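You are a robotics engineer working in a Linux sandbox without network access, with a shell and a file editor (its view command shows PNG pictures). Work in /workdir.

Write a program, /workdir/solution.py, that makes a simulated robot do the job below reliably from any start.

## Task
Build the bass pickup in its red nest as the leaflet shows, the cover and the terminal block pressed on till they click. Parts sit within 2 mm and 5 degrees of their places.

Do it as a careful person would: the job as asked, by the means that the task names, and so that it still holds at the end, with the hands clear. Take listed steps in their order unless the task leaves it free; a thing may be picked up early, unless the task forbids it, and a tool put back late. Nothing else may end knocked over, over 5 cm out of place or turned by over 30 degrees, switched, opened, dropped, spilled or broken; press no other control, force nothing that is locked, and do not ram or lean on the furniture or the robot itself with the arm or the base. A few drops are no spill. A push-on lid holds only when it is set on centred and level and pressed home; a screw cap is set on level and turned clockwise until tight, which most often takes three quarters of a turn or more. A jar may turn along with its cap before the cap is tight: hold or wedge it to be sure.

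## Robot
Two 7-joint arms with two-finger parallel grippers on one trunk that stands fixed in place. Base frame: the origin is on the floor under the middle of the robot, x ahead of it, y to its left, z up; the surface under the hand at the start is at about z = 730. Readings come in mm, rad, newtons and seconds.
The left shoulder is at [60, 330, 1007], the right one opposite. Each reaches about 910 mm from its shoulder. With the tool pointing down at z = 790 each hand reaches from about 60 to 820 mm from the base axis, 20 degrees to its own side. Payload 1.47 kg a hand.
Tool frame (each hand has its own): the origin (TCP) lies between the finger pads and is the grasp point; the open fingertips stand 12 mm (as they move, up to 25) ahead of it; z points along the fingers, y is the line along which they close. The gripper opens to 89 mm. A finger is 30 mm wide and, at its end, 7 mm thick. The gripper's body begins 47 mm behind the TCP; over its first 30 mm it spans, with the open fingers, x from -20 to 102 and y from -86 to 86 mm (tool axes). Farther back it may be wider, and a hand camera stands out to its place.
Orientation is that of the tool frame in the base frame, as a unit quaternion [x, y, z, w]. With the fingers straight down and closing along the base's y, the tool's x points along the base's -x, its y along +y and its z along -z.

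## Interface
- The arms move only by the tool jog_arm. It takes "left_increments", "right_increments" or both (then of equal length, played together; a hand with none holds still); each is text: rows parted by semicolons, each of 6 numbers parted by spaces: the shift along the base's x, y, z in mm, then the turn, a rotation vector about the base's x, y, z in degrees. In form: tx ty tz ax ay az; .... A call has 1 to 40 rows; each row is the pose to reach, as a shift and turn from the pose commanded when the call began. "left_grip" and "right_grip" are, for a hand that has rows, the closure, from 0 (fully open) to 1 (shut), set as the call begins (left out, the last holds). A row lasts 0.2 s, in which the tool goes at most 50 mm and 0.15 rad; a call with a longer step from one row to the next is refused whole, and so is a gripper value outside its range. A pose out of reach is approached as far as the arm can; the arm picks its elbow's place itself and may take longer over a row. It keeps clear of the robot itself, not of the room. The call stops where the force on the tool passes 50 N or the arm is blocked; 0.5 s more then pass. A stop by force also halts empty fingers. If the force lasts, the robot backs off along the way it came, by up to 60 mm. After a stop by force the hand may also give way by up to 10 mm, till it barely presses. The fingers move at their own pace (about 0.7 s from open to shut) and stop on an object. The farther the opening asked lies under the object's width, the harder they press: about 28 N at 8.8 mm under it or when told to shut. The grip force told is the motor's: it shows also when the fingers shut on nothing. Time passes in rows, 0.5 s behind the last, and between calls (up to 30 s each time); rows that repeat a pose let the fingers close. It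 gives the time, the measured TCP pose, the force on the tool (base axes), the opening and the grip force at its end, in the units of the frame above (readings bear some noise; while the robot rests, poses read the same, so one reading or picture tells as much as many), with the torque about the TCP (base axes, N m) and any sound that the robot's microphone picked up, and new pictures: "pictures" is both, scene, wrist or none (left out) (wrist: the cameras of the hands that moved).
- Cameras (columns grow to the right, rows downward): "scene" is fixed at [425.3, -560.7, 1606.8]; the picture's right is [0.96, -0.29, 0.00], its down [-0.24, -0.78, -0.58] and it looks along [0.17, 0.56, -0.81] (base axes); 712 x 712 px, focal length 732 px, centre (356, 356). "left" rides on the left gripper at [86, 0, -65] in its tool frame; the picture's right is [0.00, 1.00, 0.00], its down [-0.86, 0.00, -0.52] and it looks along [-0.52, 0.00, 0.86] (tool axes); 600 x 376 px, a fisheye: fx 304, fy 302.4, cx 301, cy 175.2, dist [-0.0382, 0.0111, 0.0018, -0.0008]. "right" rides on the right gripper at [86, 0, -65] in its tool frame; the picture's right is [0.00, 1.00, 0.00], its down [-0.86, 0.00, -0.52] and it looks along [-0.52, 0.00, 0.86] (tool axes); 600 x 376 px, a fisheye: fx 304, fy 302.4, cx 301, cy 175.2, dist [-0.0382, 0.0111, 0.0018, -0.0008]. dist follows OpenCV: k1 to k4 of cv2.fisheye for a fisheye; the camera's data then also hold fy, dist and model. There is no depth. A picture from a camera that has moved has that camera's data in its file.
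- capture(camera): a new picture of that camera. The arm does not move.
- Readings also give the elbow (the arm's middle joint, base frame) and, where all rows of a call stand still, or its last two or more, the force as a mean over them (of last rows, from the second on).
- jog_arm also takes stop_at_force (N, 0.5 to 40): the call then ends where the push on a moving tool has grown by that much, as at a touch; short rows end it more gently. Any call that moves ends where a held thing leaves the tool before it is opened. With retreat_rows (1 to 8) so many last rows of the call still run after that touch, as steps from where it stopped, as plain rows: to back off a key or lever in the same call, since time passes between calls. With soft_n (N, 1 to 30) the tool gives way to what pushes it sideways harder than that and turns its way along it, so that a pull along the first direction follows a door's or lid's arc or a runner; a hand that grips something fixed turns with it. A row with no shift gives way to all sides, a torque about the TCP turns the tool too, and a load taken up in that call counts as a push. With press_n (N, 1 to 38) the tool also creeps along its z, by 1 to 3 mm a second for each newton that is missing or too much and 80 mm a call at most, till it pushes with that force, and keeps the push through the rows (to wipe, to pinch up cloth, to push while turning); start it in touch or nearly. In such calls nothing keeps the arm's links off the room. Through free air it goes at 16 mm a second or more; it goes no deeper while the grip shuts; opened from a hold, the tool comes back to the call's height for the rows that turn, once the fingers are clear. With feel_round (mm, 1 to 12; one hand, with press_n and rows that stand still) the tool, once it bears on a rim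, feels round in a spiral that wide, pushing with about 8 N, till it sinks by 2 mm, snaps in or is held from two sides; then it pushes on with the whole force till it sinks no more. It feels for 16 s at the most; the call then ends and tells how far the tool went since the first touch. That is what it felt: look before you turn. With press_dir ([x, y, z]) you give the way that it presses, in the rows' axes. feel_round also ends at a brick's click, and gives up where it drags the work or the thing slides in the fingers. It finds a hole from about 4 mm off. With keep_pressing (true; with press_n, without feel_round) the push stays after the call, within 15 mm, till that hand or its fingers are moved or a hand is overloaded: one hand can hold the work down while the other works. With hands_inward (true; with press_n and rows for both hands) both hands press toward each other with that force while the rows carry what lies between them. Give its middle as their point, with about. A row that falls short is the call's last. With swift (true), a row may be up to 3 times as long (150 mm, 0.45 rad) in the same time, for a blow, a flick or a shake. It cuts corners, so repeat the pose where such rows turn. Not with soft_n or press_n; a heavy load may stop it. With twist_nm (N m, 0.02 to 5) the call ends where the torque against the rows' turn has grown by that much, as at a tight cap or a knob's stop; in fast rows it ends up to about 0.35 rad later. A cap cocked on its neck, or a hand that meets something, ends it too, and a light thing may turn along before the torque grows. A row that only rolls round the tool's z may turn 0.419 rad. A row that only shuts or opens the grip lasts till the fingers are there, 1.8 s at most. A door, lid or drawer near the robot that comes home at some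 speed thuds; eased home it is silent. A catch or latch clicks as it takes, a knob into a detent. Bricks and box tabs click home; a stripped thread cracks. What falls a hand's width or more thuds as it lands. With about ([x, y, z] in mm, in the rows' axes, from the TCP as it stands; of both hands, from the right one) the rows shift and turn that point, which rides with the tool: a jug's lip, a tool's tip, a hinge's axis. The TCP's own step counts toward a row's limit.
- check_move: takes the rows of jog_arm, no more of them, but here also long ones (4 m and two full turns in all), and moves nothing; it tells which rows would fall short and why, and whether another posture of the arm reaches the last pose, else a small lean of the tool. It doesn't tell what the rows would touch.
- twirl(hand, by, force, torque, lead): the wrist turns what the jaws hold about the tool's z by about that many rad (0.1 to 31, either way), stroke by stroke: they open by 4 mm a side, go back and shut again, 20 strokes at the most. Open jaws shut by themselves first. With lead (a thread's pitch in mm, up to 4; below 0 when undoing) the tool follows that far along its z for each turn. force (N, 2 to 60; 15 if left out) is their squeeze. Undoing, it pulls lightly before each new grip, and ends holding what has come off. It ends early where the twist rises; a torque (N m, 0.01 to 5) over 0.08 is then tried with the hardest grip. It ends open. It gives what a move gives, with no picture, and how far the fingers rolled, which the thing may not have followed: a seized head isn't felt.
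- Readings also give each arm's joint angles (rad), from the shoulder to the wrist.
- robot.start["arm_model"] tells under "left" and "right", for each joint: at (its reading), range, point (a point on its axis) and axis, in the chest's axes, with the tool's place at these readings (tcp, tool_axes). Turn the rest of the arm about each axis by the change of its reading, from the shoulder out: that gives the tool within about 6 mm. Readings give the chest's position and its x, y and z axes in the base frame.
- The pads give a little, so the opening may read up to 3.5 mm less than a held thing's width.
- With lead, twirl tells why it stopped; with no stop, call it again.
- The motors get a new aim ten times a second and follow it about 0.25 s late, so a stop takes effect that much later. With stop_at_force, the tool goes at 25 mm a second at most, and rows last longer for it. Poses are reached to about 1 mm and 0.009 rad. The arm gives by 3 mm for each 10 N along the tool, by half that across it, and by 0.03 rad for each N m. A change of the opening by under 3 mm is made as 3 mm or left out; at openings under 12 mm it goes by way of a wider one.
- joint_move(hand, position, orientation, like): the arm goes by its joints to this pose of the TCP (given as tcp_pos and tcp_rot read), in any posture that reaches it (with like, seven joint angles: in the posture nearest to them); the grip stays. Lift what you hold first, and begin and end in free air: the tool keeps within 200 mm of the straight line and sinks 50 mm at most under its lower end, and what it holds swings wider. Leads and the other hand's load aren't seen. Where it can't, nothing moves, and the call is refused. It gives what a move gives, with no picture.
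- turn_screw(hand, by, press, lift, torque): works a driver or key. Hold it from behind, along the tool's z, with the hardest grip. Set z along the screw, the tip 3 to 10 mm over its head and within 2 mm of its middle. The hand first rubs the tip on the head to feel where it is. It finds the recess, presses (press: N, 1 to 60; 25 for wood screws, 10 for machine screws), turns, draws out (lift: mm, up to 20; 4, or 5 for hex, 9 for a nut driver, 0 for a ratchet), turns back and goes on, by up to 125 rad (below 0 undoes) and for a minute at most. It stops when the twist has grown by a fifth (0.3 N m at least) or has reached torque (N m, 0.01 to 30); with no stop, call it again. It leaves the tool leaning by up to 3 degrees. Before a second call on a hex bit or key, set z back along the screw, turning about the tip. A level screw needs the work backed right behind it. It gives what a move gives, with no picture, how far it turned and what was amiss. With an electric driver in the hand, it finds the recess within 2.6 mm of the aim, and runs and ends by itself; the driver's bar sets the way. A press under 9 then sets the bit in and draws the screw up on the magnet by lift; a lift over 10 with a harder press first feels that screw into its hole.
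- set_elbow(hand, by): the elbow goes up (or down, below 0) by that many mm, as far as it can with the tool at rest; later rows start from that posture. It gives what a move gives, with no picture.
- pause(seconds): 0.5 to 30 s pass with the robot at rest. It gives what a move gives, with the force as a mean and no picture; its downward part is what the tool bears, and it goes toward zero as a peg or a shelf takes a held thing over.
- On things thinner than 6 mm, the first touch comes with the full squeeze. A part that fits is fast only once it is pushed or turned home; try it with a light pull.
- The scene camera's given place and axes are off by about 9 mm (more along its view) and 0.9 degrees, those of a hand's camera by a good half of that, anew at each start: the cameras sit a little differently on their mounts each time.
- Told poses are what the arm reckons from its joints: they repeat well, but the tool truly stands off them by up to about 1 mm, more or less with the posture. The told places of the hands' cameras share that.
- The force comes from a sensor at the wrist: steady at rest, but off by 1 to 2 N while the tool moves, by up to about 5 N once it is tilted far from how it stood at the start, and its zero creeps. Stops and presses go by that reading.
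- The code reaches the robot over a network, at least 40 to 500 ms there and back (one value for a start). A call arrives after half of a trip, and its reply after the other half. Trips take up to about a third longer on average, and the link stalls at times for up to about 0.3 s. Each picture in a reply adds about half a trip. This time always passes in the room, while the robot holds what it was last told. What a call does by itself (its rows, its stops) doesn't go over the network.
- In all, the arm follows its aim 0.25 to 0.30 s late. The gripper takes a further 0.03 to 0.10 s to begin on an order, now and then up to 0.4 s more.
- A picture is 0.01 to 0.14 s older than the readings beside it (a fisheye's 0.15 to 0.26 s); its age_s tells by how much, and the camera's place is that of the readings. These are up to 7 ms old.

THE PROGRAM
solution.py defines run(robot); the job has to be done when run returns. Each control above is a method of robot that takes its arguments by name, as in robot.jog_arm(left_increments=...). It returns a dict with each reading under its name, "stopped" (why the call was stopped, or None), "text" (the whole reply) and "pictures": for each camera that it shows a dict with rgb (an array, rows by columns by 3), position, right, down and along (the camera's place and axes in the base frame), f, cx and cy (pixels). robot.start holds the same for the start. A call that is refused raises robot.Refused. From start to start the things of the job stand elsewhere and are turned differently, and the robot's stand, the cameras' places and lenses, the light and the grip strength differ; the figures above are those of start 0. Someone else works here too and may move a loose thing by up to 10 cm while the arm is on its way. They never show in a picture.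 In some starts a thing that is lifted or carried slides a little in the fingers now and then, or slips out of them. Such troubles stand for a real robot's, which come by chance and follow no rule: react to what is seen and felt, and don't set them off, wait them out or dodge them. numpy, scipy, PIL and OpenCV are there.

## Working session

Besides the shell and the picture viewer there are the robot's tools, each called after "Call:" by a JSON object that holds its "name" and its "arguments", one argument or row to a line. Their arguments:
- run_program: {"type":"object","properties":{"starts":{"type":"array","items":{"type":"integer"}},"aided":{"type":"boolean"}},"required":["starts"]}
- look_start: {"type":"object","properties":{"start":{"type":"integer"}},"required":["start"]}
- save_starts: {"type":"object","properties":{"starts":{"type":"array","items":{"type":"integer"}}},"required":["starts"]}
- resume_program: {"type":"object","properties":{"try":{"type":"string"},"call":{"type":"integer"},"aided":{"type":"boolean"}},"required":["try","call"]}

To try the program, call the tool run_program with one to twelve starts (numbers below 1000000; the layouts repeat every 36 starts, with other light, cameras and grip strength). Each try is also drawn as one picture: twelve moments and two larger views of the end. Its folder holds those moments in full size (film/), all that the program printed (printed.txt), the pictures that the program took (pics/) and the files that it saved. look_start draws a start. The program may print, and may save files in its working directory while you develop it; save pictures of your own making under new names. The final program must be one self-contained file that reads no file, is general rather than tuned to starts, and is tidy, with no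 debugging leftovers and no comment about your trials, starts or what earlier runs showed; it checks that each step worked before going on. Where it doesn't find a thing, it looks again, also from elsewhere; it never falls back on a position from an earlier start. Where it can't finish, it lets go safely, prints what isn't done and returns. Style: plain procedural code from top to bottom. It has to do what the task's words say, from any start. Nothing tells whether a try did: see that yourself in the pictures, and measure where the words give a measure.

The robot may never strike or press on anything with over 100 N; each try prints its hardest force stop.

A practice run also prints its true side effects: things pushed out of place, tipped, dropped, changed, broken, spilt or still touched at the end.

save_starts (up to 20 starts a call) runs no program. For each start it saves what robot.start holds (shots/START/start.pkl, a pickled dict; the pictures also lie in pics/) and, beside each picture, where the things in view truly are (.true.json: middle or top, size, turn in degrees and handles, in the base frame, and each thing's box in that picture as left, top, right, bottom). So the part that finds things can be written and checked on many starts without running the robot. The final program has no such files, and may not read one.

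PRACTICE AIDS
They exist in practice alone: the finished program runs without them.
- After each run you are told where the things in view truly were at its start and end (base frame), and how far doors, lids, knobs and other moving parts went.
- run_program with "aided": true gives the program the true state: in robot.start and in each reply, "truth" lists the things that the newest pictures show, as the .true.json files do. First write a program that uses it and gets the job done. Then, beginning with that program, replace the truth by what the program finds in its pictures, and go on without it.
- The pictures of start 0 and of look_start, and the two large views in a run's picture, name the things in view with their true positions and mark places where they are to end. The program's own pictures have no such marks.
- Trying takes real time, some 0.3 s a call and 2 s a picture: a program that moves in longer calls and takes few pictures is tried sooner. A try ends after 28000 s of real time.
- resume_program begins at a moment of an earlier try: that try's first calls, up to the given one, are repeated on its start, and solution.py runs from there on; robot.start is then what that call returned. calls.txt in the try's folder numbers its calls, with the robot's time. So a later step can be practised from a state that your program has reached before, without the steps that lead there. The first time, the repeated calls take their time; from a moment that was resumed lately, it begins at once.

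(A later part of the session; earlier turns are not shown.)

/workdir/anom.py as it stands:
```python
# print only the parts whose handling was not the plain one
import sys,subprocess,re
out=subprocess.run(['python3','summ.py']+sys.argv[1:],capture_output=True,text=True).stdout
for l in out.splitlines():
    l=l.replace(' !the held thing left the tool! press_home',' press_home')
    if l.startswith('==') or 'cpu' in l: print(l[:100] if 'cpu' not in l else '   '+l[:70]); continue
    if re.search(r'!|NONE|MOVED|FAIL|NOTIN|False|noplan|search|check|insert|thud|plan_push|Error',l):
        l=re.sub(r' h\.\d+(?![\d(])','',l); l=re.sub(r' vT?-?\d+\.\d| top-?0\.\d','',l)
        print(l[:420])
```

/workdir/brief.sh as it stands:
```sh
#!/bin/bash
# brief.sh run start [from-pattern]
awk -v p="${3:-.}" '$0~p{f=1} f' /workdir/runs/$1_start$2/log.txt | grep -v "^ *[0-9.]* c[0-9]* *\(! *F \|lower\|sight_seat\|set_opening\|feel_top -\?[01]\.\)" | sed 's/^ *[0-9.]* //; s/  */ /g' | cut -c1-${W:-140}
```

Call:
{"name": "run_program", "arguments": {
  "starts": [306,318,319,320,321,322,323,289,291,293,294,297],
  "aided": true
}}

```text
start 306: the program ran to its end; ended at 863 s after 360 calls; force stops 0; side effects: none; picture: runs/031_start306/film.png
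truly, at the start (base frame, mm): pickup baseplate middle [508.0, -61.0, 748.0], turned 62.0 degrees; bar magnet middle [677.0, 215.0, 751.0], turned -90.0 degrees; maple spacer middle [667.0, 315.0, 751.0], turned -90.0 degrees; maple spacer middle [707.0, 315.0, 751.0], turned -90.0 degrees; black coil bobbin middle [806.0, 106.0, 746.0], turned 77.0 degrees; cream coil bobbin middle [839.0, 346.0, 746.0], turned 118.0 degrees; pole piece middle [611.0, 3.0, 751.0], turned -78.0 degrees; pole piece middle [696.0, -91.0, 751.0], turned 126.0 degrees; pole piece middle [749.0, -340.0, 751.0], turned 178.0 degrees; pole piece middle [604.0, -112.0, 751.0], turned -179.0 degrees; pole piece middle [703.0, -327.0, 751.0], turned -79.0 degrees; pole piece middle [769.0, -139.0, 751.0], turned -73.0 degrees; pole piece middle [516.0, -242.0, 735.0], turned -87.0 degrees; pole piece middle [723.0, -221.0, 751.0], turned -77.0 degrees; pickup cover middle [619.0, -235.0, 750.0], turned 94.0 degrees; terminal block middle [746.0, -103.0, 746.0], turned 34.0 degrees
truly, at the end (base frame, mm): pickup baseplate middle [703.0, 23.0, 772.0], turned -90.0 degrees; black coil bobbin middle [691.0, 33.0, 778.0], turned 90.0 degrees; cream coil bobbin middle [714.0, 33.0, 779.0], turned 90.0 degrees; pole piece middle [714.0, 24.0, 778.0], turned -59.0 degrees; pole piece middle [714.0, 62.0, 778.0], turned 90.0 degrees; pole piece middle [714.0, 5.0, 778.0], turned -115.0 degrees; pole piece middle [691.0, 62.0, 778.0], turned 136.0 degrees; pole piece middle [714.0, 43.0, 778.0], turned 159.0 degrees; pole piece middle [691.0, 43.0, 778.0], turned -29.0 degrees; pole piece middle [691.0, 5.0, 779.0], turned -104.0 degrees; pole piece middle [691.0, 24.0, 778.0], turned -94.0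 degrees; pickup cover middle [703.0, 33.0, 778.0], turned 90.0 degrees; terminal block middle [703.0, -31.0, 775.0], turned 90.0 degrees
The pickup is built.

start 318: the program ran to its end; ended at 670 s after 278 calls; force stops 0; side effects: none; picture: runs/031_start318/film.png
truly, at the start (base frame, mm): pickup baseplate middle [509.0, 225.0, 756.0], turned 39.0 degrees; bar magnet middle [627.0, 265.0, 751.0], turned -90.0 degrees; maple spacer middle [617.0, 365.0, 751.0], turned -90.0 degrees; maple spacer middle [657.0, 365.0, 751.0], turned -90.0 degrees; black coil bobbin middle [753.0, 147.0, 746.0], turned 89.0 degrees; cream coil bobbin middle [797.0, 409.0, 746.0], turned 165.0 degrees; pole piece middle [668.0, -108.0, 751.0], turned -63.0 degrees; pole piece middle [505.0, -134.0, 751.0], turned 10.0 degrees; pole piece middle [728.0, -121.0, 751.0], turned 63.0 degrees; pole piece middle [611.0, -143.0, 751.0], turned -19.0 degrees; pole piece middle [575.0, 118.0, 751.0], turned 102.0 degrees; pole piece middle [453.0, -29.0, 741.0], turned -154.0 degrees; pole piece middle [564.0, -289.0, 751.0], turned -107.0 degrees; pole piece middle [518.0, -100.0, 751.0], turned 116.0 degrees; pickup cover middle [502.0, 57.0, 750.0], turned 13.0 degrees; terminal block middle [672.0, -235.0, 746.0], turned -150.0 degrees
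truly, at the end (base frame, mm): pickup baseplate middle [653.0, 73.0, 772.0], turned -90.0 degrees; black coil bobbin middle [641.0, 83.0, 778.0], turned 90.0 degrees; cream coil bobbin middle [664.0, 83.0, 778.0], turned 90.0 degrees; pole piece middle [641.0, 73.0, 778.0], turned -81.0 degrees; pole piece middle [641.0, 92.0, 778.0], turned 74.0 degrees; pole piece middle [664.0, 54.0, 778.0], turned 137.0 degrees; pole piece middle [641.0, 111.0, 778.0], turned -75.0 degrees; pole piece middle [664.0, 92.0, 778.0], turned 106.0 degrees; pole piece middle [641.0, 55.0, 779.0], turned -134.0 degrees; pole piece middle [664.0, 111.0, 778.0], turned 129.0 degrees; pole piece middle [664.0, 74.0, 778.0], turned -92.0 degrees; pickup cover middle [653.0, 83.0, 777.0], turned -90.0 degrees
The pickup is built.

start 319: the program ran to its end; ended at 780 s after 349 calls; force stops 3, the hardest at 89 N; side effects: none; picture: runs/031_start319/film.png
truly, at the start (base frame, mm): pickup baseplate middle [460.0, 103.0, 748.0], turned -117.0 degrees; bar magnet middle [627.0, 115.0, 751.0], turned -90.0 degrees; maple spacer middle [617.0, 215.0, 751.0], turned -90.0 degrees; maple spacer middle [657.0, 215.0, 751.0], turned -90.0 degrees; black coil bobbin middle [731.0, 283.0, 746.0], turned -28.0 degrees; cream coil bobbin middle [862.0, 205.0, 746.0], turned -150.0 degrees; pole piece middle [571.0, -53.0, 751.0], turned 131.0 degrees; pole piece middle [755.0, 25.0, 751.0], turned 161.0 degrees; pole piece middle [467.0, -48.0, 741.0], turned -157.0 degrees; pole piece middle [599.0, -325.0, 751.0], turned -170.0 degrees; pole piece middle [566.0, -286.0, 751.0], turned 28.0 degrees; pole piece middle [579.0, -77.0, 751.0], turned -15.0 degrees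; pole piece middle [558.0, -388.0, 751.0], turned -125.0 degrees; pole piece middle [723.0, -438.0, 751.0], turned 78.0 degrees; pickup cover middle [452.0, -134.0, 746.0], turned 134.0 degrees; terminal block middle [764.0, -53.0, 746.0], turned 10.0 degrees
truly, at the end (base frame, mm): pickup baseplate middle [652.0, -77.0, 772.0], turned -90.0 degrees; maple spacer middle [632.0, -67.0, 768.0], turned -90.0 degrees; black coil bobbin middle [640.0, -67.0, 778.0], turned -90.0 degrees; cream coil bobbin middle [664.0, -67.0, 778.0], turned 90.0 degrees; pole piece middle [641.0, -58.0, 778.0], turned -140.0 degrees; pole piece middle [467.0, -48.0, 741.0], turned -157.0 degrees; pole piece middle [664.0, -39.0, 778.0], turned -33.0 degrees; pole piece middle [664.0, -58.0, 778.0], turned -14.0 degrees; pole piece middle [641.0, -39.0, 778.0], turned 140.0 degrees; pickup cover middle [452.0, -134.0, 746.0], turned 134.0 degrees; terminal block middle [764.0, -53.0, 746.0], turned 10.0 degrees
Had to stop: stopped in row 2 (left hand): the force on the tool passed its limit at 81 N (the readings are from after the stop); the commanded pose is now the measured one
Not done: pole 8, cover, block

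start 320: the program ran to its end; ended at 510 s after 160 calls; force stops 0; side effects: none; picture: runs/031_start320/film.png
truly, at the start (base frame, mm): pickup baseplate middle [498.0, 276.0, 754.0], turned -172.0 degrees; bar magnet middle [627.0, 265.0, 751.0], turned -90.0 degrees; maple spacer middle [617.0, 365.0, 751.0], turned -90.0 degrees; maple spacer middle [657.0, 365.0, 751.0], turned -90.0 degrees; black coil bobbin middle [617.0, 447.0, 746.0], turned -15.0 degrees; cream coil bobbin middle [869.0, 316.0, 746.0], turned 179.0 degrees; pole piece middle [762.0, 58.0, 751.0], turned 73.0 degrees; pole piece middle [489.0, -122.0, 751.0], turned 65.0 degrees; pole piece middle [736.0, 62.0, 751.0], turned -72.0 degrees; pole piece middle [723.0, -227.0, 751.0], turned 177.0 degrees; pole piece middle [463.0, -175.0, 741.0], turned -104.0 degrees; pole piece middle [465.0, 110.0, 735.0], turned -86.0 degrees; pole piece middle [607.0, -184.0, 751.0], turned -123.0 degrees; pole piece middle [612.0, -213.0, 751.0], turned 90.0 degrees; pickup cover middle [522.0, 53.0, 750.0], turned 90.0 degrees; terminal block middle [590.0, -301.0, 746.0], turned 173.0 degrees
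truly, at the end (base frame, mm): pickup baseplate middle [652.0, 73.0, 772.0], turned -90.0 degrees; bar magnet middle [652.0, 83.0, 768.0], turned -90.0 degrees; maple spacer middle [672.0, 83.0, 768.0], turned -90.0 degrees; black coil bobbin middle [617.0, 447.0, 746.0], turned -15.0 degrees; cream coil bobbin middle [870.0, 316.0, 746.0], turned 179.0 degrees; pole piece middle [762.0, 58.0, 751.0], turned 73.0 degrees; pole piece middle [489.0, -122.0, 751.0], turned 65.0 degrees; pole piece middle [736.0, 62.0, 751.0], turned -72.0 degrees; pole piece middle [723.0, -227.0, 751.0], turned 177.0 degrees; pole piece middle [463.0, -175.0, 741.0], turned -104.0 degrees; pole piece middle [607.0, -184.0, 751.0], turned -123.0 degrees; pole piece middle [612.0, -213.0, 751.0], turned 90.0 degrees; pickup cover middle [522.0, 53.0, 750.0], turned 90.0 degrees; terminal block middle [590.0, -301.0, 746.0], turned 173.0 degrees
Not done: cream bobbin, black bobbin, pole 1, pole 2, pole 3, pole 4, pole 5, pole 6, pole 7, pole 8, cover, block

start 321: the program ran to its end; ended at 710 s after 283 calls; force stops 0; side effects: none; picture: runs/031_start321/film.png
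truly, at the start (base frame, mm): pickup baseplate middle [497.0, 296.0, 754.0], turned -177.0 degrees; bar magnet middle [627.0, 265.0, 751.0], turned -90.0 degrees; maple spacer middle [617.0, 365.0, 751.0], turned -90.0 degrees; maple spacer middle [657.0, 365.0, 751.0], turned -90.0 degrees; black coil bobbin middle [550.0, 396.0, 746.0], turned -16.0 degrees; cream coil bobbin middle [772.0, 58.0, 746.0], turned 96.0 degrees; pole piece middle [545.0, 32.0, 751.0], turned -47.0 degrees; pole piece middle [565.0, -294.0, 751.0], turned 53.0 degrees; pole piece middle [498.0, -21.0, 751.0], turned -57.0 degrees; pole piece middle [673.0, -238.0, 751.0], turned -123.0 degrees; pole piece middle [534.0, -89.0, 751.0], turned 43.0 degrees; pole piece middle [488.0, -121.0, 751.0], turned -118.0 degrees; pole piece middle [693.0, -70.0, 751.0], turned -47.0 degrees; pole piece middle [727.0, -68.0, 751.0], turned -147.0 degrees; pickup cover middle [502.0, -198.0, 750.0], turned -3.0 degrees; terminal block middle [739.0, -197.0, 746.0], turned 25.0 degrees
truly, at the end (base frame, mm): pickup baseplate middle [653.0, 74.0, 772.0], turned -90.0 degrees; black coil bobbin middle [641.0, 83.0, 778.0], turned -90.0 degrees; cream coil bobbin middle [664.0, 84.0, 778.0], turned 90.0 degrees; pole piece middle [664.0, 74.0, 778.0], turned -46.0 degrees; pole piece middle [664.0, 112.0, 778.0], turned -60.0 degrees; pole piece middle [641.0, 74.0, 778.0], turned -100.0 degrees; pole piece middle [641.0, 93.0, 778.0], turned -61.0 degrees; pole piece middle [664.0, 93.0, 778.0], turned 45.0 degrees; pole piece middle [641.0, 55.0, 779.0], turned -114.0 degrees; pole piece middle [641.0, 112.0, 778.0], turned -92.0 degrees; pole piece middle [664.0, 55.0, 778.0], turned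 -72.0 degrees; pickup cover middle [653.0, 84.0, 777.0], turned 91.0 degrees
The pickup is built.

start 322: the program ran to its end; ended at 715 s after 306 calls; force stops 0; side effects: none; picture: runs/031_start322/film.png
truly, at the start (base frame, mm): pickup baseplate middle [601.0, 332.0, 755.0], turned 67.0 degrees; bar magnet middle [677.0, 215.0, 751.0], turned -90.0 degrees; maple spacer middle [667.0, 315.0, 751.0], turned -90.0 degrees; maple spacer middle [707.0, 315.0, 751.0], turned -90.0 degrees; black coil bobbin middle [515.0, 121.0, 744.0], turned -29.0 degrees; cream coil bobbin middle [878.0, 279.0, 746.0], turned -153.0 degrees; pole piece middle [779.0, 107.0, 751.0], turned -153.0 degrees; pole piece middle [493.0, -119.0, 741.0], turned 105.0 degrees; pole piece middle [779.0, -95.0, 751.0], turned -39.0 degrees; pole piece middle [653.0, -330.0, 751.0], turned -142.0 degrees; pole piece middle [748.0, 132.0, 751.0], turned -69.0 degrees; pole piece middle [662.0, -232.0, 751.0], turned 150.0 degrees; pole piece middle [606.0, -188.0, 751.0], turned 175.0 degrees; pole piece middle [781.0, -291.0, 751.0], turned -45.0 degrees; pickup cover middle [568.0, -90.0, 750.0], turned -160.0 degrees; terminal block middle [608.0, -238.0, 746.0], turned -132.0 degrees
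truly, at the end (base frame, mm): pickup baseplate middle [703.0, 23.0, 772.0], turned -90.0 degrees; black coil bobbin middle [691.0, 33.0, 778.0], turned 90.0 degrees; cream coil bobbin middle [714.0, 33.0, 778.0], turned 90.0 degrees; pole piece middle [714.0, 5.0, 778.0], turned 166.0 degrees; pole piece middle [691.0, 5.0, 779.0], turned 135.0 degrees; pole piece middle [714.0, 24.0, 778.0], turned -17.0 degrees; pole piece middle [714.0, 42.0, 778.0], turned 102.0 degrees; pole piece middle [691.0, 62.0, 778.0], turned 4.0 degrees; pole piece middle [691.0, 24.0, 778.0], turned 133.0 degrees; pole piece middle [714.0, 61.0, 778.0], turned 150.0 degrees; pole piece middle [691.0, 43.0, 778.0], turned -18.0 degrees; pickup cover middle [703.0, 33.0, 777.0], turned 90.0 degrees; terminal block middle [703.0, -31.0, 775.0], turned -90.0 degrees
The pickup is built.

start 323: the program ran to its end; ended at 560 s after 174 calls; force stops 0; side effects: none; picture: runs/031_start323/film.png
truly, at the start (base frame, mm): pickup baseplate middle [526.0, 133.0, 758.0], turned -113.0 degrees; bar magnet middle [627.0, 65.0, 751.0], turned -90.0 degrees; maple spacer middle [617.0, 165.0, 751.0], turned -90.0 degrees; maple spacer middle [657.0, 165.0, 751.0], turned -90.0 degrees; black coil bobbin middle [718.0, 227.0, 746.0], turned 109.0 degrees; cream coil bobbin middle [864.0, 111.0, 746.0], turned 1.0 degrees; pole piece middle [666.0, -279.0, 751.0], turned 125.0 degrees; pole piece middle [724.0, -514.0, 751.0], turned -77.0 degrees; pole piece middle [650.0, -241.0, 751.0], turned 174.0 degrees; pole piece middle [497.0, -351.0, 751.0], turned 158.0 degrees; pole piece middle [605.0, -290.0, 751.0], turned -102.0 degrees; pole piece middle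 [602.0, -391.0, 751.0], turned -2.0 degrees; pole piece middle [749.0, -427.0, 751.0], turned -22.0 degrees; pole piece middle [645.0, -499.0, 751.0], turned -90.0 degrees; pickup cover middle [479.0, -252.0, 750.0], turned -38.0 degrees; terminal block middle [505.0, -441.0, 746.0], turned -96.0 degrees
truly, at the end (base frame, mm): pickup baseplate middle [652.0, -127.0, 772.0], turned -90.0 degrees; maple spacer middle [672.0, -117.0, 768.0], turned -90.0 degrees; black coil bobbin middle [718.0, 227.0, 746.0], turned 109.0 degrees; cream coil bobbin middle [864.0, 111.0, 746.0], turned 1.0 degrees; pole piece middle [666.0, -279.0, 751.0], turned 125.0 degrees; pole piece middle [724.0, -514.0, 751.0], turned -77.0 degrees; pole piece middle [650.0, -241.0, 751.0], turned 174.0 degrees; pole piece middle [497.0, -351.0, 751.0], turned 158.0 degrees; pole piece middle [605.0, -290.0, 751.0], turned -102.0 degrees; pole piece middle [602.0, -391.0, 751.0], turned -2.0 degrees; pole piece middle [749.0, -427.0, 751.0], turned -22.0 degrees; pole piece middle [645.0, -499.0, 751.0], turned -90.0 degrees; pickup cover middle [479.0, -252.0, 750.0], turned -38.0 degrees; terminal block middle [505.0, -441.0, 746.0], turned -96.0 degrees
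Not done: cream bobbin, black bobbin, pole 1, pole 2, pole 3, pole 4, pole 5, pole 6, pole 7, pole 8, cover, block

start 289: the program ran to its end; ended at 822 s after 332 calls; force stops 0; side effects: none; picture: runs/031_start289/film.png
truly, at the start (base frame, mm): pickup baseplate middle [457.0, 234.0, 748.0], turned 57.0 degrees; bar magnet middle [628.0, 265.0, 751.0], turned -90.0 degrees; maple spacer middle [618.0, 365.0, 751.0], turned -90.0 degrees; maple spacer middle [658.0, 365.0, 751.0], turned -90.0 degrees; black coil bobbin middle [703.0, 445.0, 746.0], turned -94.0 degrees; cream coil bobbin middle [805.0, 379.0, 746.0], turned -179.0 degrees; pole piece middle [631.0, -40.0, 751.0], turned 41.0 degrees; pole piece middle [721.0, -12.0, 751.0], turned -112.0 degrees; pole piece middle [509.0, 0.0, 751.0], turned -156.0 degrees; pole piece middle [548.0, 84.0, 751.0], turned -47.0 degrees; pole piece middle [662.0, -47.0, 751.0], turned 150.0 degrees; pole piece middle [588.0, -154.0, 751.0], turned 8.0 degrees; pole piece middle [667.0, -288.0, 751.0], turned 141.0 degrees; pole piece middle [749.0, -246.0, 751.0], turned 132.0 degrees; pickup cover middle [528.0, -229.0, 750.0], turned 65.0 degrees; terminal block middle [715.0, -111.0, 746.0], turned 176.0 degrees
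truly, at the end (base frame, mm): pickup baseplate middle [653.0, 73.0, 772.0], turned -90.0 degrees; black coil bobbin middle [642.0, 83.0, 778.0], turned -90.0 degrees; cream coil bobbin middle [664.0, 83.0, 778.0], turned 90.0 degrees; pole piece middle [665.0, 74.0, 778.0], turned 90.0 degrees; pole piece middle [642.0, 92.0, 778.0], turned -44.0 degrees; pole piece middle [641.0, 54.0, 779.0], turned -134.0 degrees; pole piece middle [642.0, 73.0, 779.0], turned -64.0 degrees; pole piece middle [665.0, 54.0, 778.0], turned 120.0 degrees; pole piece middle [665.0, 111.0, 778.0], turned -78.0 degrees; pole piece middle [665.0, 92.0, 778.0], turned 60.0 degrees; pole piece middle [642.0, 111.0, 778.0], turned 115.0 degrees; pickup cover middle [653.0, 83.0, 777.0], turned 90.0 degrees; terminal block middle [653.0, 19.0, 775.0], turned -90.0 degrees
The pickup is built.

start 291: the program ran to its end; ended at 691 s after 272 calls; force stops 0; side effects: none; picture: runs/031_start291/film.png
truly, at the start (base frame, mm): pickup baseplate middle [467.0, 150.0, 748.0], turned 83.0 degrees; bar magnet middle [627.0, 165.0, 751.0], turned -90.0 degrees; maple spacer middle [617.0, 265.0, 751.0], turned -90.0 degrees; maple spacer middle [657.0, 265.0, 751.0], turned -90.0 degrees; black coil bobbin middle [713.0, 141.0, 746.0], turned -168.0 degrees; cream coil bobbin middle [810.0, 302.0, 746.0], turned 36.0 degrees; pole piece middle [549.0, -254.0, 751.0], turned 31.0 degrees; pole piece middle [703.0, -138.0, 751.0], turned 149.0 degrees; pole piece middle [624.0, -426.0, 751.0], turned 158.0 degrees; pole piece middle [668.0, -332.0, 751.0], turned -105.0 degrees; pole piece middle [516.0, -60.0, 751.0], turned -147.0 degrees; pole piece middle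 [756.0, -266.0, 751.0], turned 17.0 degrees; pole piece middle [754.0, -78.0, 751.0], turned 129.0 degrees; pole piece middle [492.0, -211.0, 751.0], turned -39.0 degrees; pickup cover middle [444.0, -128.0, 745.0], turned 66.0 degrees; terminal block middle [569.0, 0.0, 746.0], turned 162.0 degrees
truly, at the end (base frame, mm): pickup baseplate middle [653.0, -26.0, 772.0], turned -90.0 degrees; pole piece middle [665.0, 12.0, 778.0], turned -27.0 degrees; pole piece middle [665.0, -25.0, 778.0], turned 178.0 degrees; pole piece middle [641.0, -45.0, 779.0], turned -169.0 degrees; pole piece middle [641.0, -7.0, 778.0], turned -45.0 degrees; pole piece middle [665.0, -44.0, 778.0], turned -145.0 degrees; pole piece middle [641.0, 12.0, 778.0], turned -74.0 degrees; pole piece middle [665.0, -7.0, 778.0], turned 169.0 degrees; pole piece middle [641.0, -26.0, 779.0], turned -46.0 degrees; pickup cover middle [653.0, -16.0, 777.0], turned 90.0 degrees; terminal block middle [653.0, -80.0, 775.0], turned -90.0 degrees
The pickup is built.

start 293: the program ran to its end; ended at 902 s after 324 calls; force stops 0; side effects: none; picture: runs/031_start293/film.png
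truly, at the start (base frame, mm): pickup baseplate middle [583.0, 344.0, 750.0], turned -17.0 degrees; bar magnet middle [677.0, 215.0, 751.0], turned -90.0 degrees; maple spacer middle [667.0, 315.0, 751.0], turned -90.0 degrees; maple spacer middle [707.0, 315.0, 751.0], turned -90.0 degrees; black coil bobbin middle [745.0, 207.0, 746.0], turned 90.0 degrees; cream coil bobbin middle [815.0, 70.0, 746.0], turned -114.0 degrees; pole piece middle [644.0, -94.0, 751.0], turned 0.0 degrees; pole piece middle [502.0, -126.0, 741.0], turned 37.0 degrees; pole piece middle [634.0, 47.0, 751.0], turned -143.0 degrees; pole piece middle [580.0, -273.0, 751.0], turned 73.0 degrees; pole piece middle [601.0, -82.0, 751.0], turned 174.0 degrees; pole piece middle [545.0, -137.0, 751.0], turned 78.0 degrees; pole piece middle [738.0, -366.0, 751.0], turned 110.0 degrees; pole piece middle [602.0, -244.0, 751.0], turned 83.0 degrees; pickup cover middle [509.0, -30.0, 747.0], turned -140.0 degrees; terminal block middle [607.0, -309.0, 746.0], turned 65.0 degrees
truly, at the end (base frame, mm): pickup baseplate middle [702.0, 23.0, 772.0], turned -90.0 degrees; black coil bobbin middle [691.0, 33.0, 778.0], turned 90.0 degrees; cream coil bobbin middle [714.0, 33.0, 778.0], turned -90.0 degrees; pole piece middle [714.0, 61.0, 778.0], turned -1.0 degrees; pole piece middle [691.0, 5.0, 779.0], turned 74.0 degrees; pole piece middle [691.0, 61.0, 778.0], turned 133.0 degrees; pole piece middle [714.0, 43.0, 778.0], turned 14.0 degrees; pole piece middle [714.0, 4.0, 778.0], turned 153.0 degrees; pole piece middle [691.0, 24.0, 778.0], turned 72.0 degrees; pole piece middle [691.0, 43.0, 778.0], turned 151.0 degrees; pole piece middle [714.0, 23.0, 778.0], turned 71.0 degrees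; pickup cover middle [702.0, 33.0, 777.0], turned 90.0 degrees; terminal block middle [703.0, -31.0, 775.0], turned -90.0 degrees
The pickup is built.

start 294: the program ran to its end; ended at 726 s after 301 calls; force stops 0; side effects: none; picture: runs/031_start294/film.png
truly, at the start (base frame, mm): pickup baseplate middle [593.0, 355.0, 750.0], turned 11.0 degrees; bar magnet middle [627.0, 165.0, 751.0], turned -90.0 degrees; maple spacer middle [617.0, 265.0, 751.0], turned -90.0 degrees; maple spacer middle [657.0, 265.0, 751.0], turned -90.0 degrees; black coil bobbin middle [547.0, 178.0, 746.0], turned 148.0 degrees; cream coil bobbin middle [767.0, 15.0, 746.0], turned 80.0 degrees; pole piece middle [661.0, -142.0, 751.0], turned -124.0 degrees; pole piece middle [586.0, -79.0, 751.0], turned -122.0 degrees; pole piece middle [495.0, -155.0, 751.0], turned 146.0 degrees; pole piece middle [606.0, -217.0, 751.0], turned 75.0 degrees; pole piece middle [623.0, -343.0, 751.0], turned 86.0 degrees; pole piece middle [752.0, -83.0, 751.0], turned 9.0 degrees; pole piece middle [585.0, -30.0, 751.0], turned -165.0 degrees; pole piece middle [670.0, -234.0, 751.0], turned -179.0 degrees; pickup cover middle [455.0, -54.0, 747.0], turned -54.0 degrees; terminal block middle [751.0, -115.0, 746.0], turned -48.0 degrees
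truly, at the end (base frame, mm): pickup baseplate middle [652.0, -27.0, 772.0], turned -90.0 degrees; black coil bobbin middle [641.0, -17.0, 778.0], turned 90.0 degrees; cream coil bobbin middle [664.0, -17.0, 778.0], turned 90.0 degrees; pole piece middle [664.0, -46.0, 778.0], turned -128.0 degrees; pole piece middle [664.0, 11.0, 778.0], turned 164.0 degrees; pole piece middle [641.0, -46.0, 779.0], turned 175.0 degrees; pole piece middle [664.0, -27.0, 778.0], turned -75.0 degrees; pole piece middle [641.0, -8.0, 778.0], turned 163.0 degrees; pole piece middle [641.0, 11.0, 778.0], turned -1.0 degrees; pole piece middle [664.0, -8.0, 778.0], turned -104.0 degrees; pole piece middle [641.0, -27.0, 778.0], turned -176.0 degrees; pickup cover middle [652.0, -17.0, 777.0], turned -90.0 degrees; terminal block middle [652.0, -81.0, 775.0], turned 92.0 degrees
The pickup is built.

start 297: the program ran to its end; ended at 688 s after 224 calls; force stops 0; side effects: none; picture: runs/031_start297/film.png
truly, at the start (base frame, mm): pickup baseplate middle [504.0, 167.0, 748.0], turned 13.0 degrees; bar magnet middle [677.0, 115.0, 751.0], turned -90.0 degrees; maple spacer middle [667.0, 215.0, 751.0], turned -90.0 degrees; maple spacer middle [707.0, 215.0, 751.0], turned -90.0 degrees; black coil bobbin middle [752.0, 86.0, 746.0], turned -175.0 degrees; cream coil bobbin middle [894.0, 194.0, 746.0], turned 37.0 degrees; pole piece middle [531.0, -28.0, 751.0], turned 168.0 degrees; pole piece middle [589.0, -5.0, 751.0], turned -47.0 degrees; pole piece middle [624.0, -109.0, 751.0], turned -24.0 degrees; pole piece middle [600.0, -213.0, 751.0], turned -128.0 degrees; pole piece middle [668.0, -193.0, 751.0], turned -53.0 degrees; pole piece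 middle [708.0, -187.0, 751.0], turned 50.0 degrees; pole piece middle [547.0, -130.0, 751.0], turned -158.0 degrees; pole piece middle [507.0, -219.0, 741.0], turned 5.0 degrees; pickup cover middle [719.0, -474.0, 750.0], turned 154.0 degrees; terminal block middle [604.0, -75.0, 746.0], turned -36.0 degrees
truly, at the end (base frame, mm): black coil bobbin middle [752.0, 86.0, 746.0], turned -175.0 degrees; cream coil bobbin middle [953.0, 212.0, 746.0], turned 38.0 degrees; pole piece middle [531.0, -28.0, 751.0], turned 168.0 degrees; pole piece middle [624.0, -109.0, 751.0], turned -24.0 degrees; pole piece middle [600.0, -213.0, 751.0], turned -128.0 degrees; pole piece middle [668.0, -193.0, 751.0], turned -53.0 degrees; pole piece middle [547.0, -130.0, 751.0], turned -158.0 degrees; pole piece middle [507.0, -219.0, 741.0], turned 5.0 degrees; pickup cover middle [719.0, -474.0, 750.0], turned 154.0 degrees; terminal block middle [604.0, -75.0, 746.0], turned -36.0 degrees
Not done: cream bobbin, black bobbin, pole 1, pole 2, pole 3, pole 4, pole 5, pole 6, pole 7, pole 8, cover, block
```

```bash
cd /workdir; python3 anom.py runs/031_*
```

```text
== runs/031_start289
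213 spacer 1 :  x w5.6 T(l t-0 c1.2) !the held thing left the tool! insert spacer 1 lost search_near spacer True [628.12 308.98 7 x topNONE T(l t-0 c3.0 FAIL) search_near spacer True [628.68 308.66 7 x top-2.1 w5.6 T(l t-12 c2.2) feel[-0.5,2.0,0.1] in(-0.5,2.3,0.5/1.0) fit(0.0,0.1,-0.4;-0.3,1.6).55
817 block :  x x w22.0 T(r t-0 c4.6 stage) !the held thing left the tool! set_down block False search_near block True [668.85 -77.39 74 x x w22.0 T(r t7 c4.4 stage) h.68(1.1,2.2,-0.1) set_down block True x x w22.0 T(r t-22 c10.6 stage) set_down block True x w22.0 T(r t0 c0.5) set_down block True insert block back x w22.0 T(r t-0 c0.5) feel[0.1,-0.5,-6.1] HEARD-snap in(0.3,-0.3,-0.5/0.0)
   821.1 c331 cpu 40 elbow (618.1, 147) nest [652.75  72.85 762.1 ]
== runs/031_start291
   690.0 c271 cpu 36 elbow (609.2, 109) nest [652.68 -26.63 761.78]
== runs/031_start293
232 spacer 1 :  x w5.6 T(l t7 c3.8) !the held thing left the tool! insert spacer 1 lost fit(-0.5,1.1,-1.4;-0.3,-1.0).26 fit(-2.3,1.7,-2.1;-0.3,-2.8).11 search_near spacer True [723.16  17.94 7 check spacer 1 NOT SEATED x !the held thing left the tool! w7.6 T(r t14 c4.7 stage FAIL) search_near spacer True [732.56  19.65 7 x w5.6 T(r t17 c10.7) feel[0.6,0.5,0.1] in(0.6,0.5,-0.2/0.9) fit(-0.1,-0.3,0.2;-0.6,-0.0).63
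823 cover :  xMOVED search_near cover True [471.14  22.09 73 x w51.2 T(l t7 c0.8) in(0.2,-0.0,1.0/0.0) HEARD-snap press_home cover True
   901.2 c323 cpu 45 elbow (602.1, 53) nest [702.78  22.96 762.03]
== runs/031_start294
84 baseplate :  MAP x w54.0 T(l t-0 c0.3) !the held thing left the tool! insert baseplate lost fit(0.7,0.3,0.1;-0.1,-0.7).53
233 spacer 2 :  x w5.6 T(l t-0 c1.2) !the held thing left the tool! insert spacer 2 lost search_near spacer True [649.52 160.61 7 x w62.0 T(l t-0 c4.4 stage) h.52(3.1,1.3,1.2) set_down spacer True x w5.6 T(l t-0 c1.2) feel[0.7,1.5,-1.0] in(1.1,0.9,1.0/1.0) fit(-0.0,0.0,-1.0;0.1,0.5).51
625 cover :  xNONE search_near cover True [455.05 -53.84 74 w51.6 T(r t-5 c0.6) in(0.1,0.6,1.3/0.0) HEARD-snap press_home cover True
721 block :  x x T(r t48 c20.3 stage FAIL) search_near block True [ 751.81 -114.63  x x w22.0 T(r t48 c24.7 stage) set_down block True x w22.0 T(r t-0 c0.5) feel[-2.2,-0.6,-6.5] HEARD-snap in(-1.5,-0.1,-0.6/0.0)
   725.3 c300 cpu 38 elbow (593.1, 163) nest [652.71 -26.82 761.95]
== runs/031_start297
260 spacer 1 :  x w5.6 T(l t-0 c4.0 stage) set_down spacer True x w5.6 T(r t7 c2.6) !the held thing left the tool! insert spacer 1 lost search_near spacer True [616.38  18.36 7 x w5.6 T(r t7 c2.6) feel[-1.3,-0.6,0.1] in(-0.7,-0.4,-0.2/1.0) fit(0.7,0.1,-0.1;-0.3,0.5).56
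441 spacer 2 :  x w5.6 T(l t14 c4.3) feel[-0.5,-0.3,-0.4]? in(-0.2,-0.4,0.5/1.0) fit(0.7,-1.8,0.8;45.2,-0.0).57 fit(0.7,-1.7,1.0;45.4,0.1).67 check spacer 2 NOT SEATED x T(r t-0 c2.3 stage FAIL) search_near spacer True [681.42 -67.88 7 x top-4.1 w62.0 T(r t-0 c2.5 stage) set_down spacer True x w5.6 T(r t-0 c1.2) feel[-0.6,-1.4,0.2] in(-0.6,-1.5,0.8/1.0) fit(0.5,-0.3,0.5;0.2,1.1).50
682 cream False :  xMOVED search_near cream True [952.97 212.   74 noplan x noplan search_near cream True [953.06 212.34 74 noplan x noplan search_near cream True [952.99 212.1  74 noplan x noplan search_near cream True [953.16 212.23 74 noplan x noplan search_near cream True [952.73 212.32 74 noplan x noplan search_near cream True [953.09 212.36 74 noplan x noplan search_near cream True [953.11 212.12 74 noplan x no
   687.0 c223 cpu 53 elbow (594.1, 15) nest [702.7  -76.79 762.03]
== runs/031_start306
137 baseplate :  MAP x w54.0 T(l t-3 c1.7) !the held thing left the tool! insert baseplate lost search_near baseplate True [612.6  -17.5 x w54.0 T(l t12 c1.6) feel[-0.6,0.0,-1.9]? in(-0.1,-0.6,-0.5/0.0) fit(0.1,-0.2,-0.0;-0.0,0.4).19 fit(0.4,-0.1,-0.1;0.2,-0.5).52
428 pole 2 :  x w9.1 T(r t14 c4.0) set_down pole True insert pole 2 back x w9.1 T(l t7 c2.9) h.50(1.5,0.1,0.1) h.43(1.6,0.1,0.1) in(0.1,-0.4,2.8/3.7) fit(-0.0,-0.0,0.5;0.0,0.0).60
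723 pole 8 :  x w9.1 T(r t-0 c5.4 stage) set_down pole True xMOVED search_near pole True [580.35  48.61 744 w9.1 T(l t-26 c19.3 stage) set_down pole True x w9.1 T(l t7 c2.7) feel[-0.8,0.1,0.0]? in(-0.2,0.3,2.5/3.7) fit(-0.1,0.3,-0.3;0.0,0.0).65
858 block :  HEARD-snap x x w22.0 T(r t48 c20.6 stage) h.83(1.7,-1.6,-0.0) set_down block True xMOVED x w22.0 T(r t7 c1.1) feel[-0.7,0.0,-5.9] HEARD-snap in(-0.5,0.1,-0.4/0.0)
   862.4 c359 cpu 58 elbow (584.0, 158) nest [702.79  23.57 762.03]
== runs/031_start318
   670.0 c277 cpu 27 elbow (595.8, 109) nest [652.82  73.48 762.25]
== runs/031_start319
411 spacer 2 :  x w5.6 T(l t-0 c1.3) !the held thing left the tool! insert spacer 2 lost search_near spacer True [648.71 100.49 7 x w62.0 T(l t-0 c4.6 stage) set_down spacer True x w5.6 T(l t-0 c1.3) !the held thing left the tool! insert spacer 2 lost search_near spacer True [552.19 -11.26 7 x w6.4 T(r t-0 c1.2) set_down spacer True x w62.0 T(r t-0 c1.8 stage) set_down spacer True xMOVED x w5.6 T(r t-0 c1.2) !the hel
   780.0 c348 cpu 44 elbow (594.9, 15) nest [652.74 -76.97 761.95]
== runs/031_start320
105 baseplate :  MAP xMOVED search_near baseplate True [ 411.29  282 x w53.7 T(l t-0 c0.7) in(0.4,-0.4,-0.2/0.0) fit(0.8,0.3,0.3;-0.2,-0.6).57
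506 cream False :  noplan x noplan search_near cream True [870.12 317.12 74 noplan xNONE search_near cream False search_near cream False MAP noplan x noplan search_near cream False search_near cream False MAP noplan x noplan search_near cream False
   510.0 c159 cpu 51 elbow (623.0, 143) nest [652.39  73.7  762.1 ]
== runs/031_start321
636 cover :  xNONE search_near cover True [ 501.67 -197.48  w51.5 T(l t-0 c1.3) feel[-0.6,1.4,0.0]? in(-0.6,1.2,1.0/0.0) HEARD-snap press_home cover True
   709.0 c282 cpu 26 elbow (612.2, 234) nest [652.86  73.26 762.81]
== runs/031_start322
305 black :  x w0.0 T(l t11 c1.8 FAIL) search_near black True [513.36 113.28 74 x w22.1 T(l t-8 c2.0) feel[1.5,-0.5,0.2] in(1.8,-0.8,5.0/4.9) fit(0.5,-0.4,0.7;0.1,-1.1).52
710 block :  x x w22.1 T(r t-22 c11.1 stage) set_down block True x w22.1 T(r t-22 c11.8 stage) set_down block True xMOVED x x w22.1 T(r t-22 c11.1 stage) set_down block True x w22.1 T(r t7 c1.0) in(0.2,-0.2,0.8/0.0) HEARD-snap press_home block True
   715.1 c305 cpu 43 elbow (608.1, 132) nest [702.65  23.18 761.98]
== runs/031_start323
554 cream False :  noplan x noplan search_near cream False search_near cream False MAP noplan xMOVED search_near cream False noplan x noplan search_near cream False search_near cream False MAP noplan xMOVED search_near cream False noplan x noplan search_near cream False
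   559.1 c173 cpu 53 elbow (554.1, 3) nest [ 652.51 -126.83  761.8 ]
```

```bash
cd /workdir && ./brief.sh 031 323 "install magnet" | head -60
```

```text
c84 install magnet True ==========
c84 plan cream bobbin NONE at [864.39 110.61 746.3 0. 0. 0.71]
c86 examine cream #86 [864. 111.22 746.3 ] d[-0.39 0.61 0. ] lean 0
c86 plan cream bobbin NONE at [864. 111.22 746.3 0. 0. 0.68]
c86 in_the_way cream bobbin: None
c86 plan cream bobbin NONE at [871. 111.3 746.3 0. 0. 0.68]
c86 plan cream bobbin NONE at [877. 111.38 746.3 0. 0. 0.68]
c86 plan cream bobbin NONE at [881. 111.42 746.3 0. 0. 0.68]
c86 plan cream bobbin NONE at [887. 111.49 746.3 0. 0. 0.68]
c86 plan_push cream bobbin [864. 111.22 746.3 ]: ('left', array([787., 110., 775.]), array([14., 0.]))
c94 judge cream [846.22 114.28 754.3 0. 0. 15.78] 0.21
c98 judge cream [846.11 114.6 753.09 -72.39 0.84 2.4 ] 0.27
c98 search_near cream False 
c103 judge cream [ 649.96 -183.38 766.33 -25.7 -71.05 16.63] 0.00
c104 search_near cream False 
c116 map_parts baseplate: block:[ 506 -442 745]L cream:[841 111 746] cover:[ 481 -251 749] magnet: spacer: black:[719 227 746] pole:[ 724 -5
c116 plan cream bobbin NONE at [840.54 111.1 746.3 0. 0. 1.17]
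c118 examine cream #118 [863.92 111.25 746.3 ] d[23.38 0.15 0. ] lean 0
c121 judge cream [835.33 111.79 746.3 0. 0. 8.57] 0.19
c123 search_near cream False 
c123 plan cream bobbin NONE at [863.92 111.25 746.3 0. 0. 0.53]
c124 examine cream #124 [864.22 111.4 746.3 ] d[0.3 0.15 0. ] lean 0
c124 plan cream bobbin NONE at [864.22 111.4 746.3 0. 0. 0.55]
c124 plan cream bobbin NONE at [864.22 111.4 746.3 0. 0. 0.55]
c124 in_the_way cream bobbin: None
c124 plan cream bobbin NONE at [871.22 111.47 746.3 0. 0. 0.55]
c124 plan cream bobbin NONE at [877.22 111.52 746.3 0. 0. 0.55]
c124 plan cream bobbin NONE at [881.21 111.56 746.3 0. 0. 0.55]
c124 plan cream bobbin NONE at [887.21 111.62 746.3 0. 0. 0.55]
c124 plan_push cream bobbin [864.22 111.4 746.3 ]: ('left', array([779., 111., 775.]), array([22., 0.]))
c132 judge cream [841.19 113.24 750.98 20.95 -7.1 8.05] 0.21
c134 search_near cream False 
c139 judge cream [ 648.99 -180.98 766.78 63.23 -35.39 69.9 ] 0.00
c140 search_near cream False 
c152 map_parts baseplate: block:[ 506 -442 745]L cream:[841 112 746] cover:[ 479 -252 748] magnet: spacer: black:[719 227 746] pole:[ 750 -4
c152 plan cream bobbin NONE at [840.87 111.76 746.3 0. 0. 1.55]
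c154 examine cream #154 [864.04 111.26 746.3 ] d[23.17 -0.5 0. ] lean 0
c157 judge cream [841.07 113.4 751.04 21.23 -8.15 9.57] 0.19
c159 search_near cream False 
c159 plan cream bobbin NONE at [864.04 111.26 746.3 0. 0. 0.6 ]
c160 examine cream #160 [864.12 111.21 746.3 ] d[ 0.08 -0.05 0. ] lean 0
c160 plan cream bobbin NONE at [864.12 111.21 746.3 0. 0. 0.78]
c160 plan cream bobbin NONE at [864.12 111.21 746.3 0. 0. 0.78]
c160 in_the_way cream bobbin: None
c160 plan cream bobbin NONE at [871.12 111.31 746.3 0. 0. 0.78]
c160 plan cream bobbin NONE at [877.12 111.39 746.3 0. 0. 0.78]
c160 plan cream bobbin NONE at [881.12 111.44 746.3 0. 0. 0.78]
c160 plan cream bobbin NONE at [887.11 111.52 746.3 0. 0. 0.78]
c160 plan_push cream bobbin [864.12 111.21 746.3 ]: ('left', array([787., 106., 775.]), array([14., 0.]))
c168 judge cream [840.38 111.71 750.8 -89.56 -10.46 10.46] 0.17
c172 judge cream [844.9 115.07 753.54 -75.37 0.05 1.24] 0.32
c172 search_near cream False 
c172 install cream bobbin False ==========
c173 cpu 53 elbow (554.1, 3) nest [ 652.51 -126.83 761.8 ]
```

```bash
cd /workdir && cat lg.py t96.py; ls shots | wc -l; ls runs | awk -F_start '{print $2%36, $0}' | sort -n | awk '{a[$1]=a[$1]" "$2} END{for(k in a) print k":"a[k]}' | sort -n | sed 's/_start/:/g' | grep -E "^(9|31|32|35):"
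```

```text
# replay helpers for logged runs
exec(open('/workdir/dv.py').read())
import json,copy
_idx={}
def pic_file(run,v):
    if run not in _idx:
        _idx[run]=[(f[:-5]+'.png',json.load(open(f))) for f in sorted(glob.glob(run+'/pics/*.json')) if 'true' not in f and 'scene' not in f]
    p=(v['told']@MOUNT)[:3,3]
    c=[(np.linalg.norm(np.array(j['position'])-p),f) for f,j in _idx[run] if v['hand'] in f.split('/')[-1]]
    if 'sum' in v:
        for _,f in sorted(c)[:12]:
            if int(cv2.imread(f).sum())==v['sum']: return f
    return min(c)[1]
def fill(run,v):
    if isinstance(v,dict) and 'told' in v and 'fx' in v:
        v=dict(v); v['rgb']=cv2.imread(pic_file(run,v))[...,::-1].copy(); v['light']=(v['rgb'].astype(np.float32)/255)**2.2
        return v
    if isinstance(v,list) and v and isinstance(v[0],dict): return [fill(run,x) for x in v]
    return v
def getlog(run): return pickle.load(open(run+'/log.pkl','rb'))
def restore(run,e):
    a,b,l,f,args=copy.deepcopy(e['state'])
    for d,s in ((arms,a),(bench,b),(loose,l),(fitted,f)): d.clear(); d.update(s)
    if 'floors' in bench: bench.setdefault('mat',bench['floors'][1])
    return [fill(run,x) for x in args]
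def rundir(n,s): return '/workdir/runs/%03d_start%d'%(n,s)
def show(ims,cols,name='a'): mont(ims,'/workdir/v/%s.png'%name,cols)
def overlay(v,point,mm,items,size=400,gam=0.7):
    """items: (model, pose, hiders, colour)"""
    C=camera(v); back=inverse(C); p=carry(back,point); uv=to_pixels(v,p); s=size/(2*mm*304/np.linalg.norm(p))
    im=crop(v,point,mm,size,gam,C)
    for model,pose,hid,col in items:
        P=back@pose
        m=model if hid is None else visible_edges(v,model,P,moved(back@view_tool(v),finger_shadows(v['width']))+moved(back,hid))
        if not len(m): continue
        for q in (uv-to_pixels(v,edge_places(m,P)[0]))*s+size/2:
            if np.abs(q).max()<3000: cv2.circle(im,(int(q[0]*8),int(q[1]*8)),9,col,-1,cv2.LINE_AA,3)
    return im
exec(open('/workdir/lg2.py').read())
import time,sys
rng=np.random.default_rng(int(sys.argv[2]) if len(sys.argv)>2 else 0)
name=sys.argv[1]; kind=kind_of(name)
def load(d):
    LOGS=getlog(d); bare=[e for e in LOGS if e['fn']=='map_parts'][0]['bare'].astype(np.float32)
    es=[e for e in LOGS if e['fn']=='take' and e['state'][4][0]==kind and e['state'][4][2]['seat']]
    if not es: return False
    a=restore(d,es[0]); bench['bare']=bare; session.update(failed=[],hand='left',askew=[],clicks=0); forget(kind,a[1]); return True
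tot=no=fix1=fix2=0; bad=[]; t=time.time(); tp=[]
for d in sorted(glob.glob('/workdir/runs/029_*')+glob.glob('/workdir/runs/030_*')):
    if not load(d): continue
    nm=[n for n in SEATS if n not in fitted][0]; n=bench['nest'][:3,3]; k=0
    while k<int(sys.argv[3]):
        roll=turn(Y,90) if kind in('pole','block') and rng.random()<0.85 else turn(X,90) if is_slim(kind) and kind!='spacer' and rng.random()<0.15 else frame()
        P=shift(n[0]+rng.uniform(-110,110),n[1]+rng.uniform(-130,150),n[2]-22+half_height(kind,roll))@turn(Z,rng.normal(90,35))@roll
        if lift_needed(P[None],SOLIDS[kind][:1],moved(frame(),obstacles()[2:],-1.5))[0]>0: continue
        k+=1; tot+=1
        if plan(nm,P): continue
        no+=1; P0=P; session['failed']=[]
        for step in (1,2,3):
            t0=time.time(); r=plan_push(nm,P); tp.append(time.time()-t0)
            if r is None: break
            way=(r[2]-r[1])[:3,3]; P=frame(way-unit(way)*min((4,12),key=lambda b:min(abs(np.linalg.norm(way)-b-L) for L in (10,20,40,65,95,125))))@P
            if plan(nm,P): break
        if r and plan(nm,P): fix1+=step==1; fix2+=step>1
        else: bad.append('%s:(%d,%d,%d%s)%s'%(d[-3:],*(P0[:2,3]-n[:2]),heading(P0[:3,1])-90,'S' if on_side(P0) else '','none' if r is None and step==1 else ''))
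        session['failed']=[]
print(name,'total',tot,'no plan',no,'one push',fix1,'more',fix2,'bad',bad,'t %.0f'%(time.time()-t),'push t max %.1f'%max(tp+[0]))
40
9: 004:9 015:153 016:153 026:225 027:225 028:261 031:297
31: 031:319
32: 009:104 017:212 031:320
35: 009:107 031:323
```

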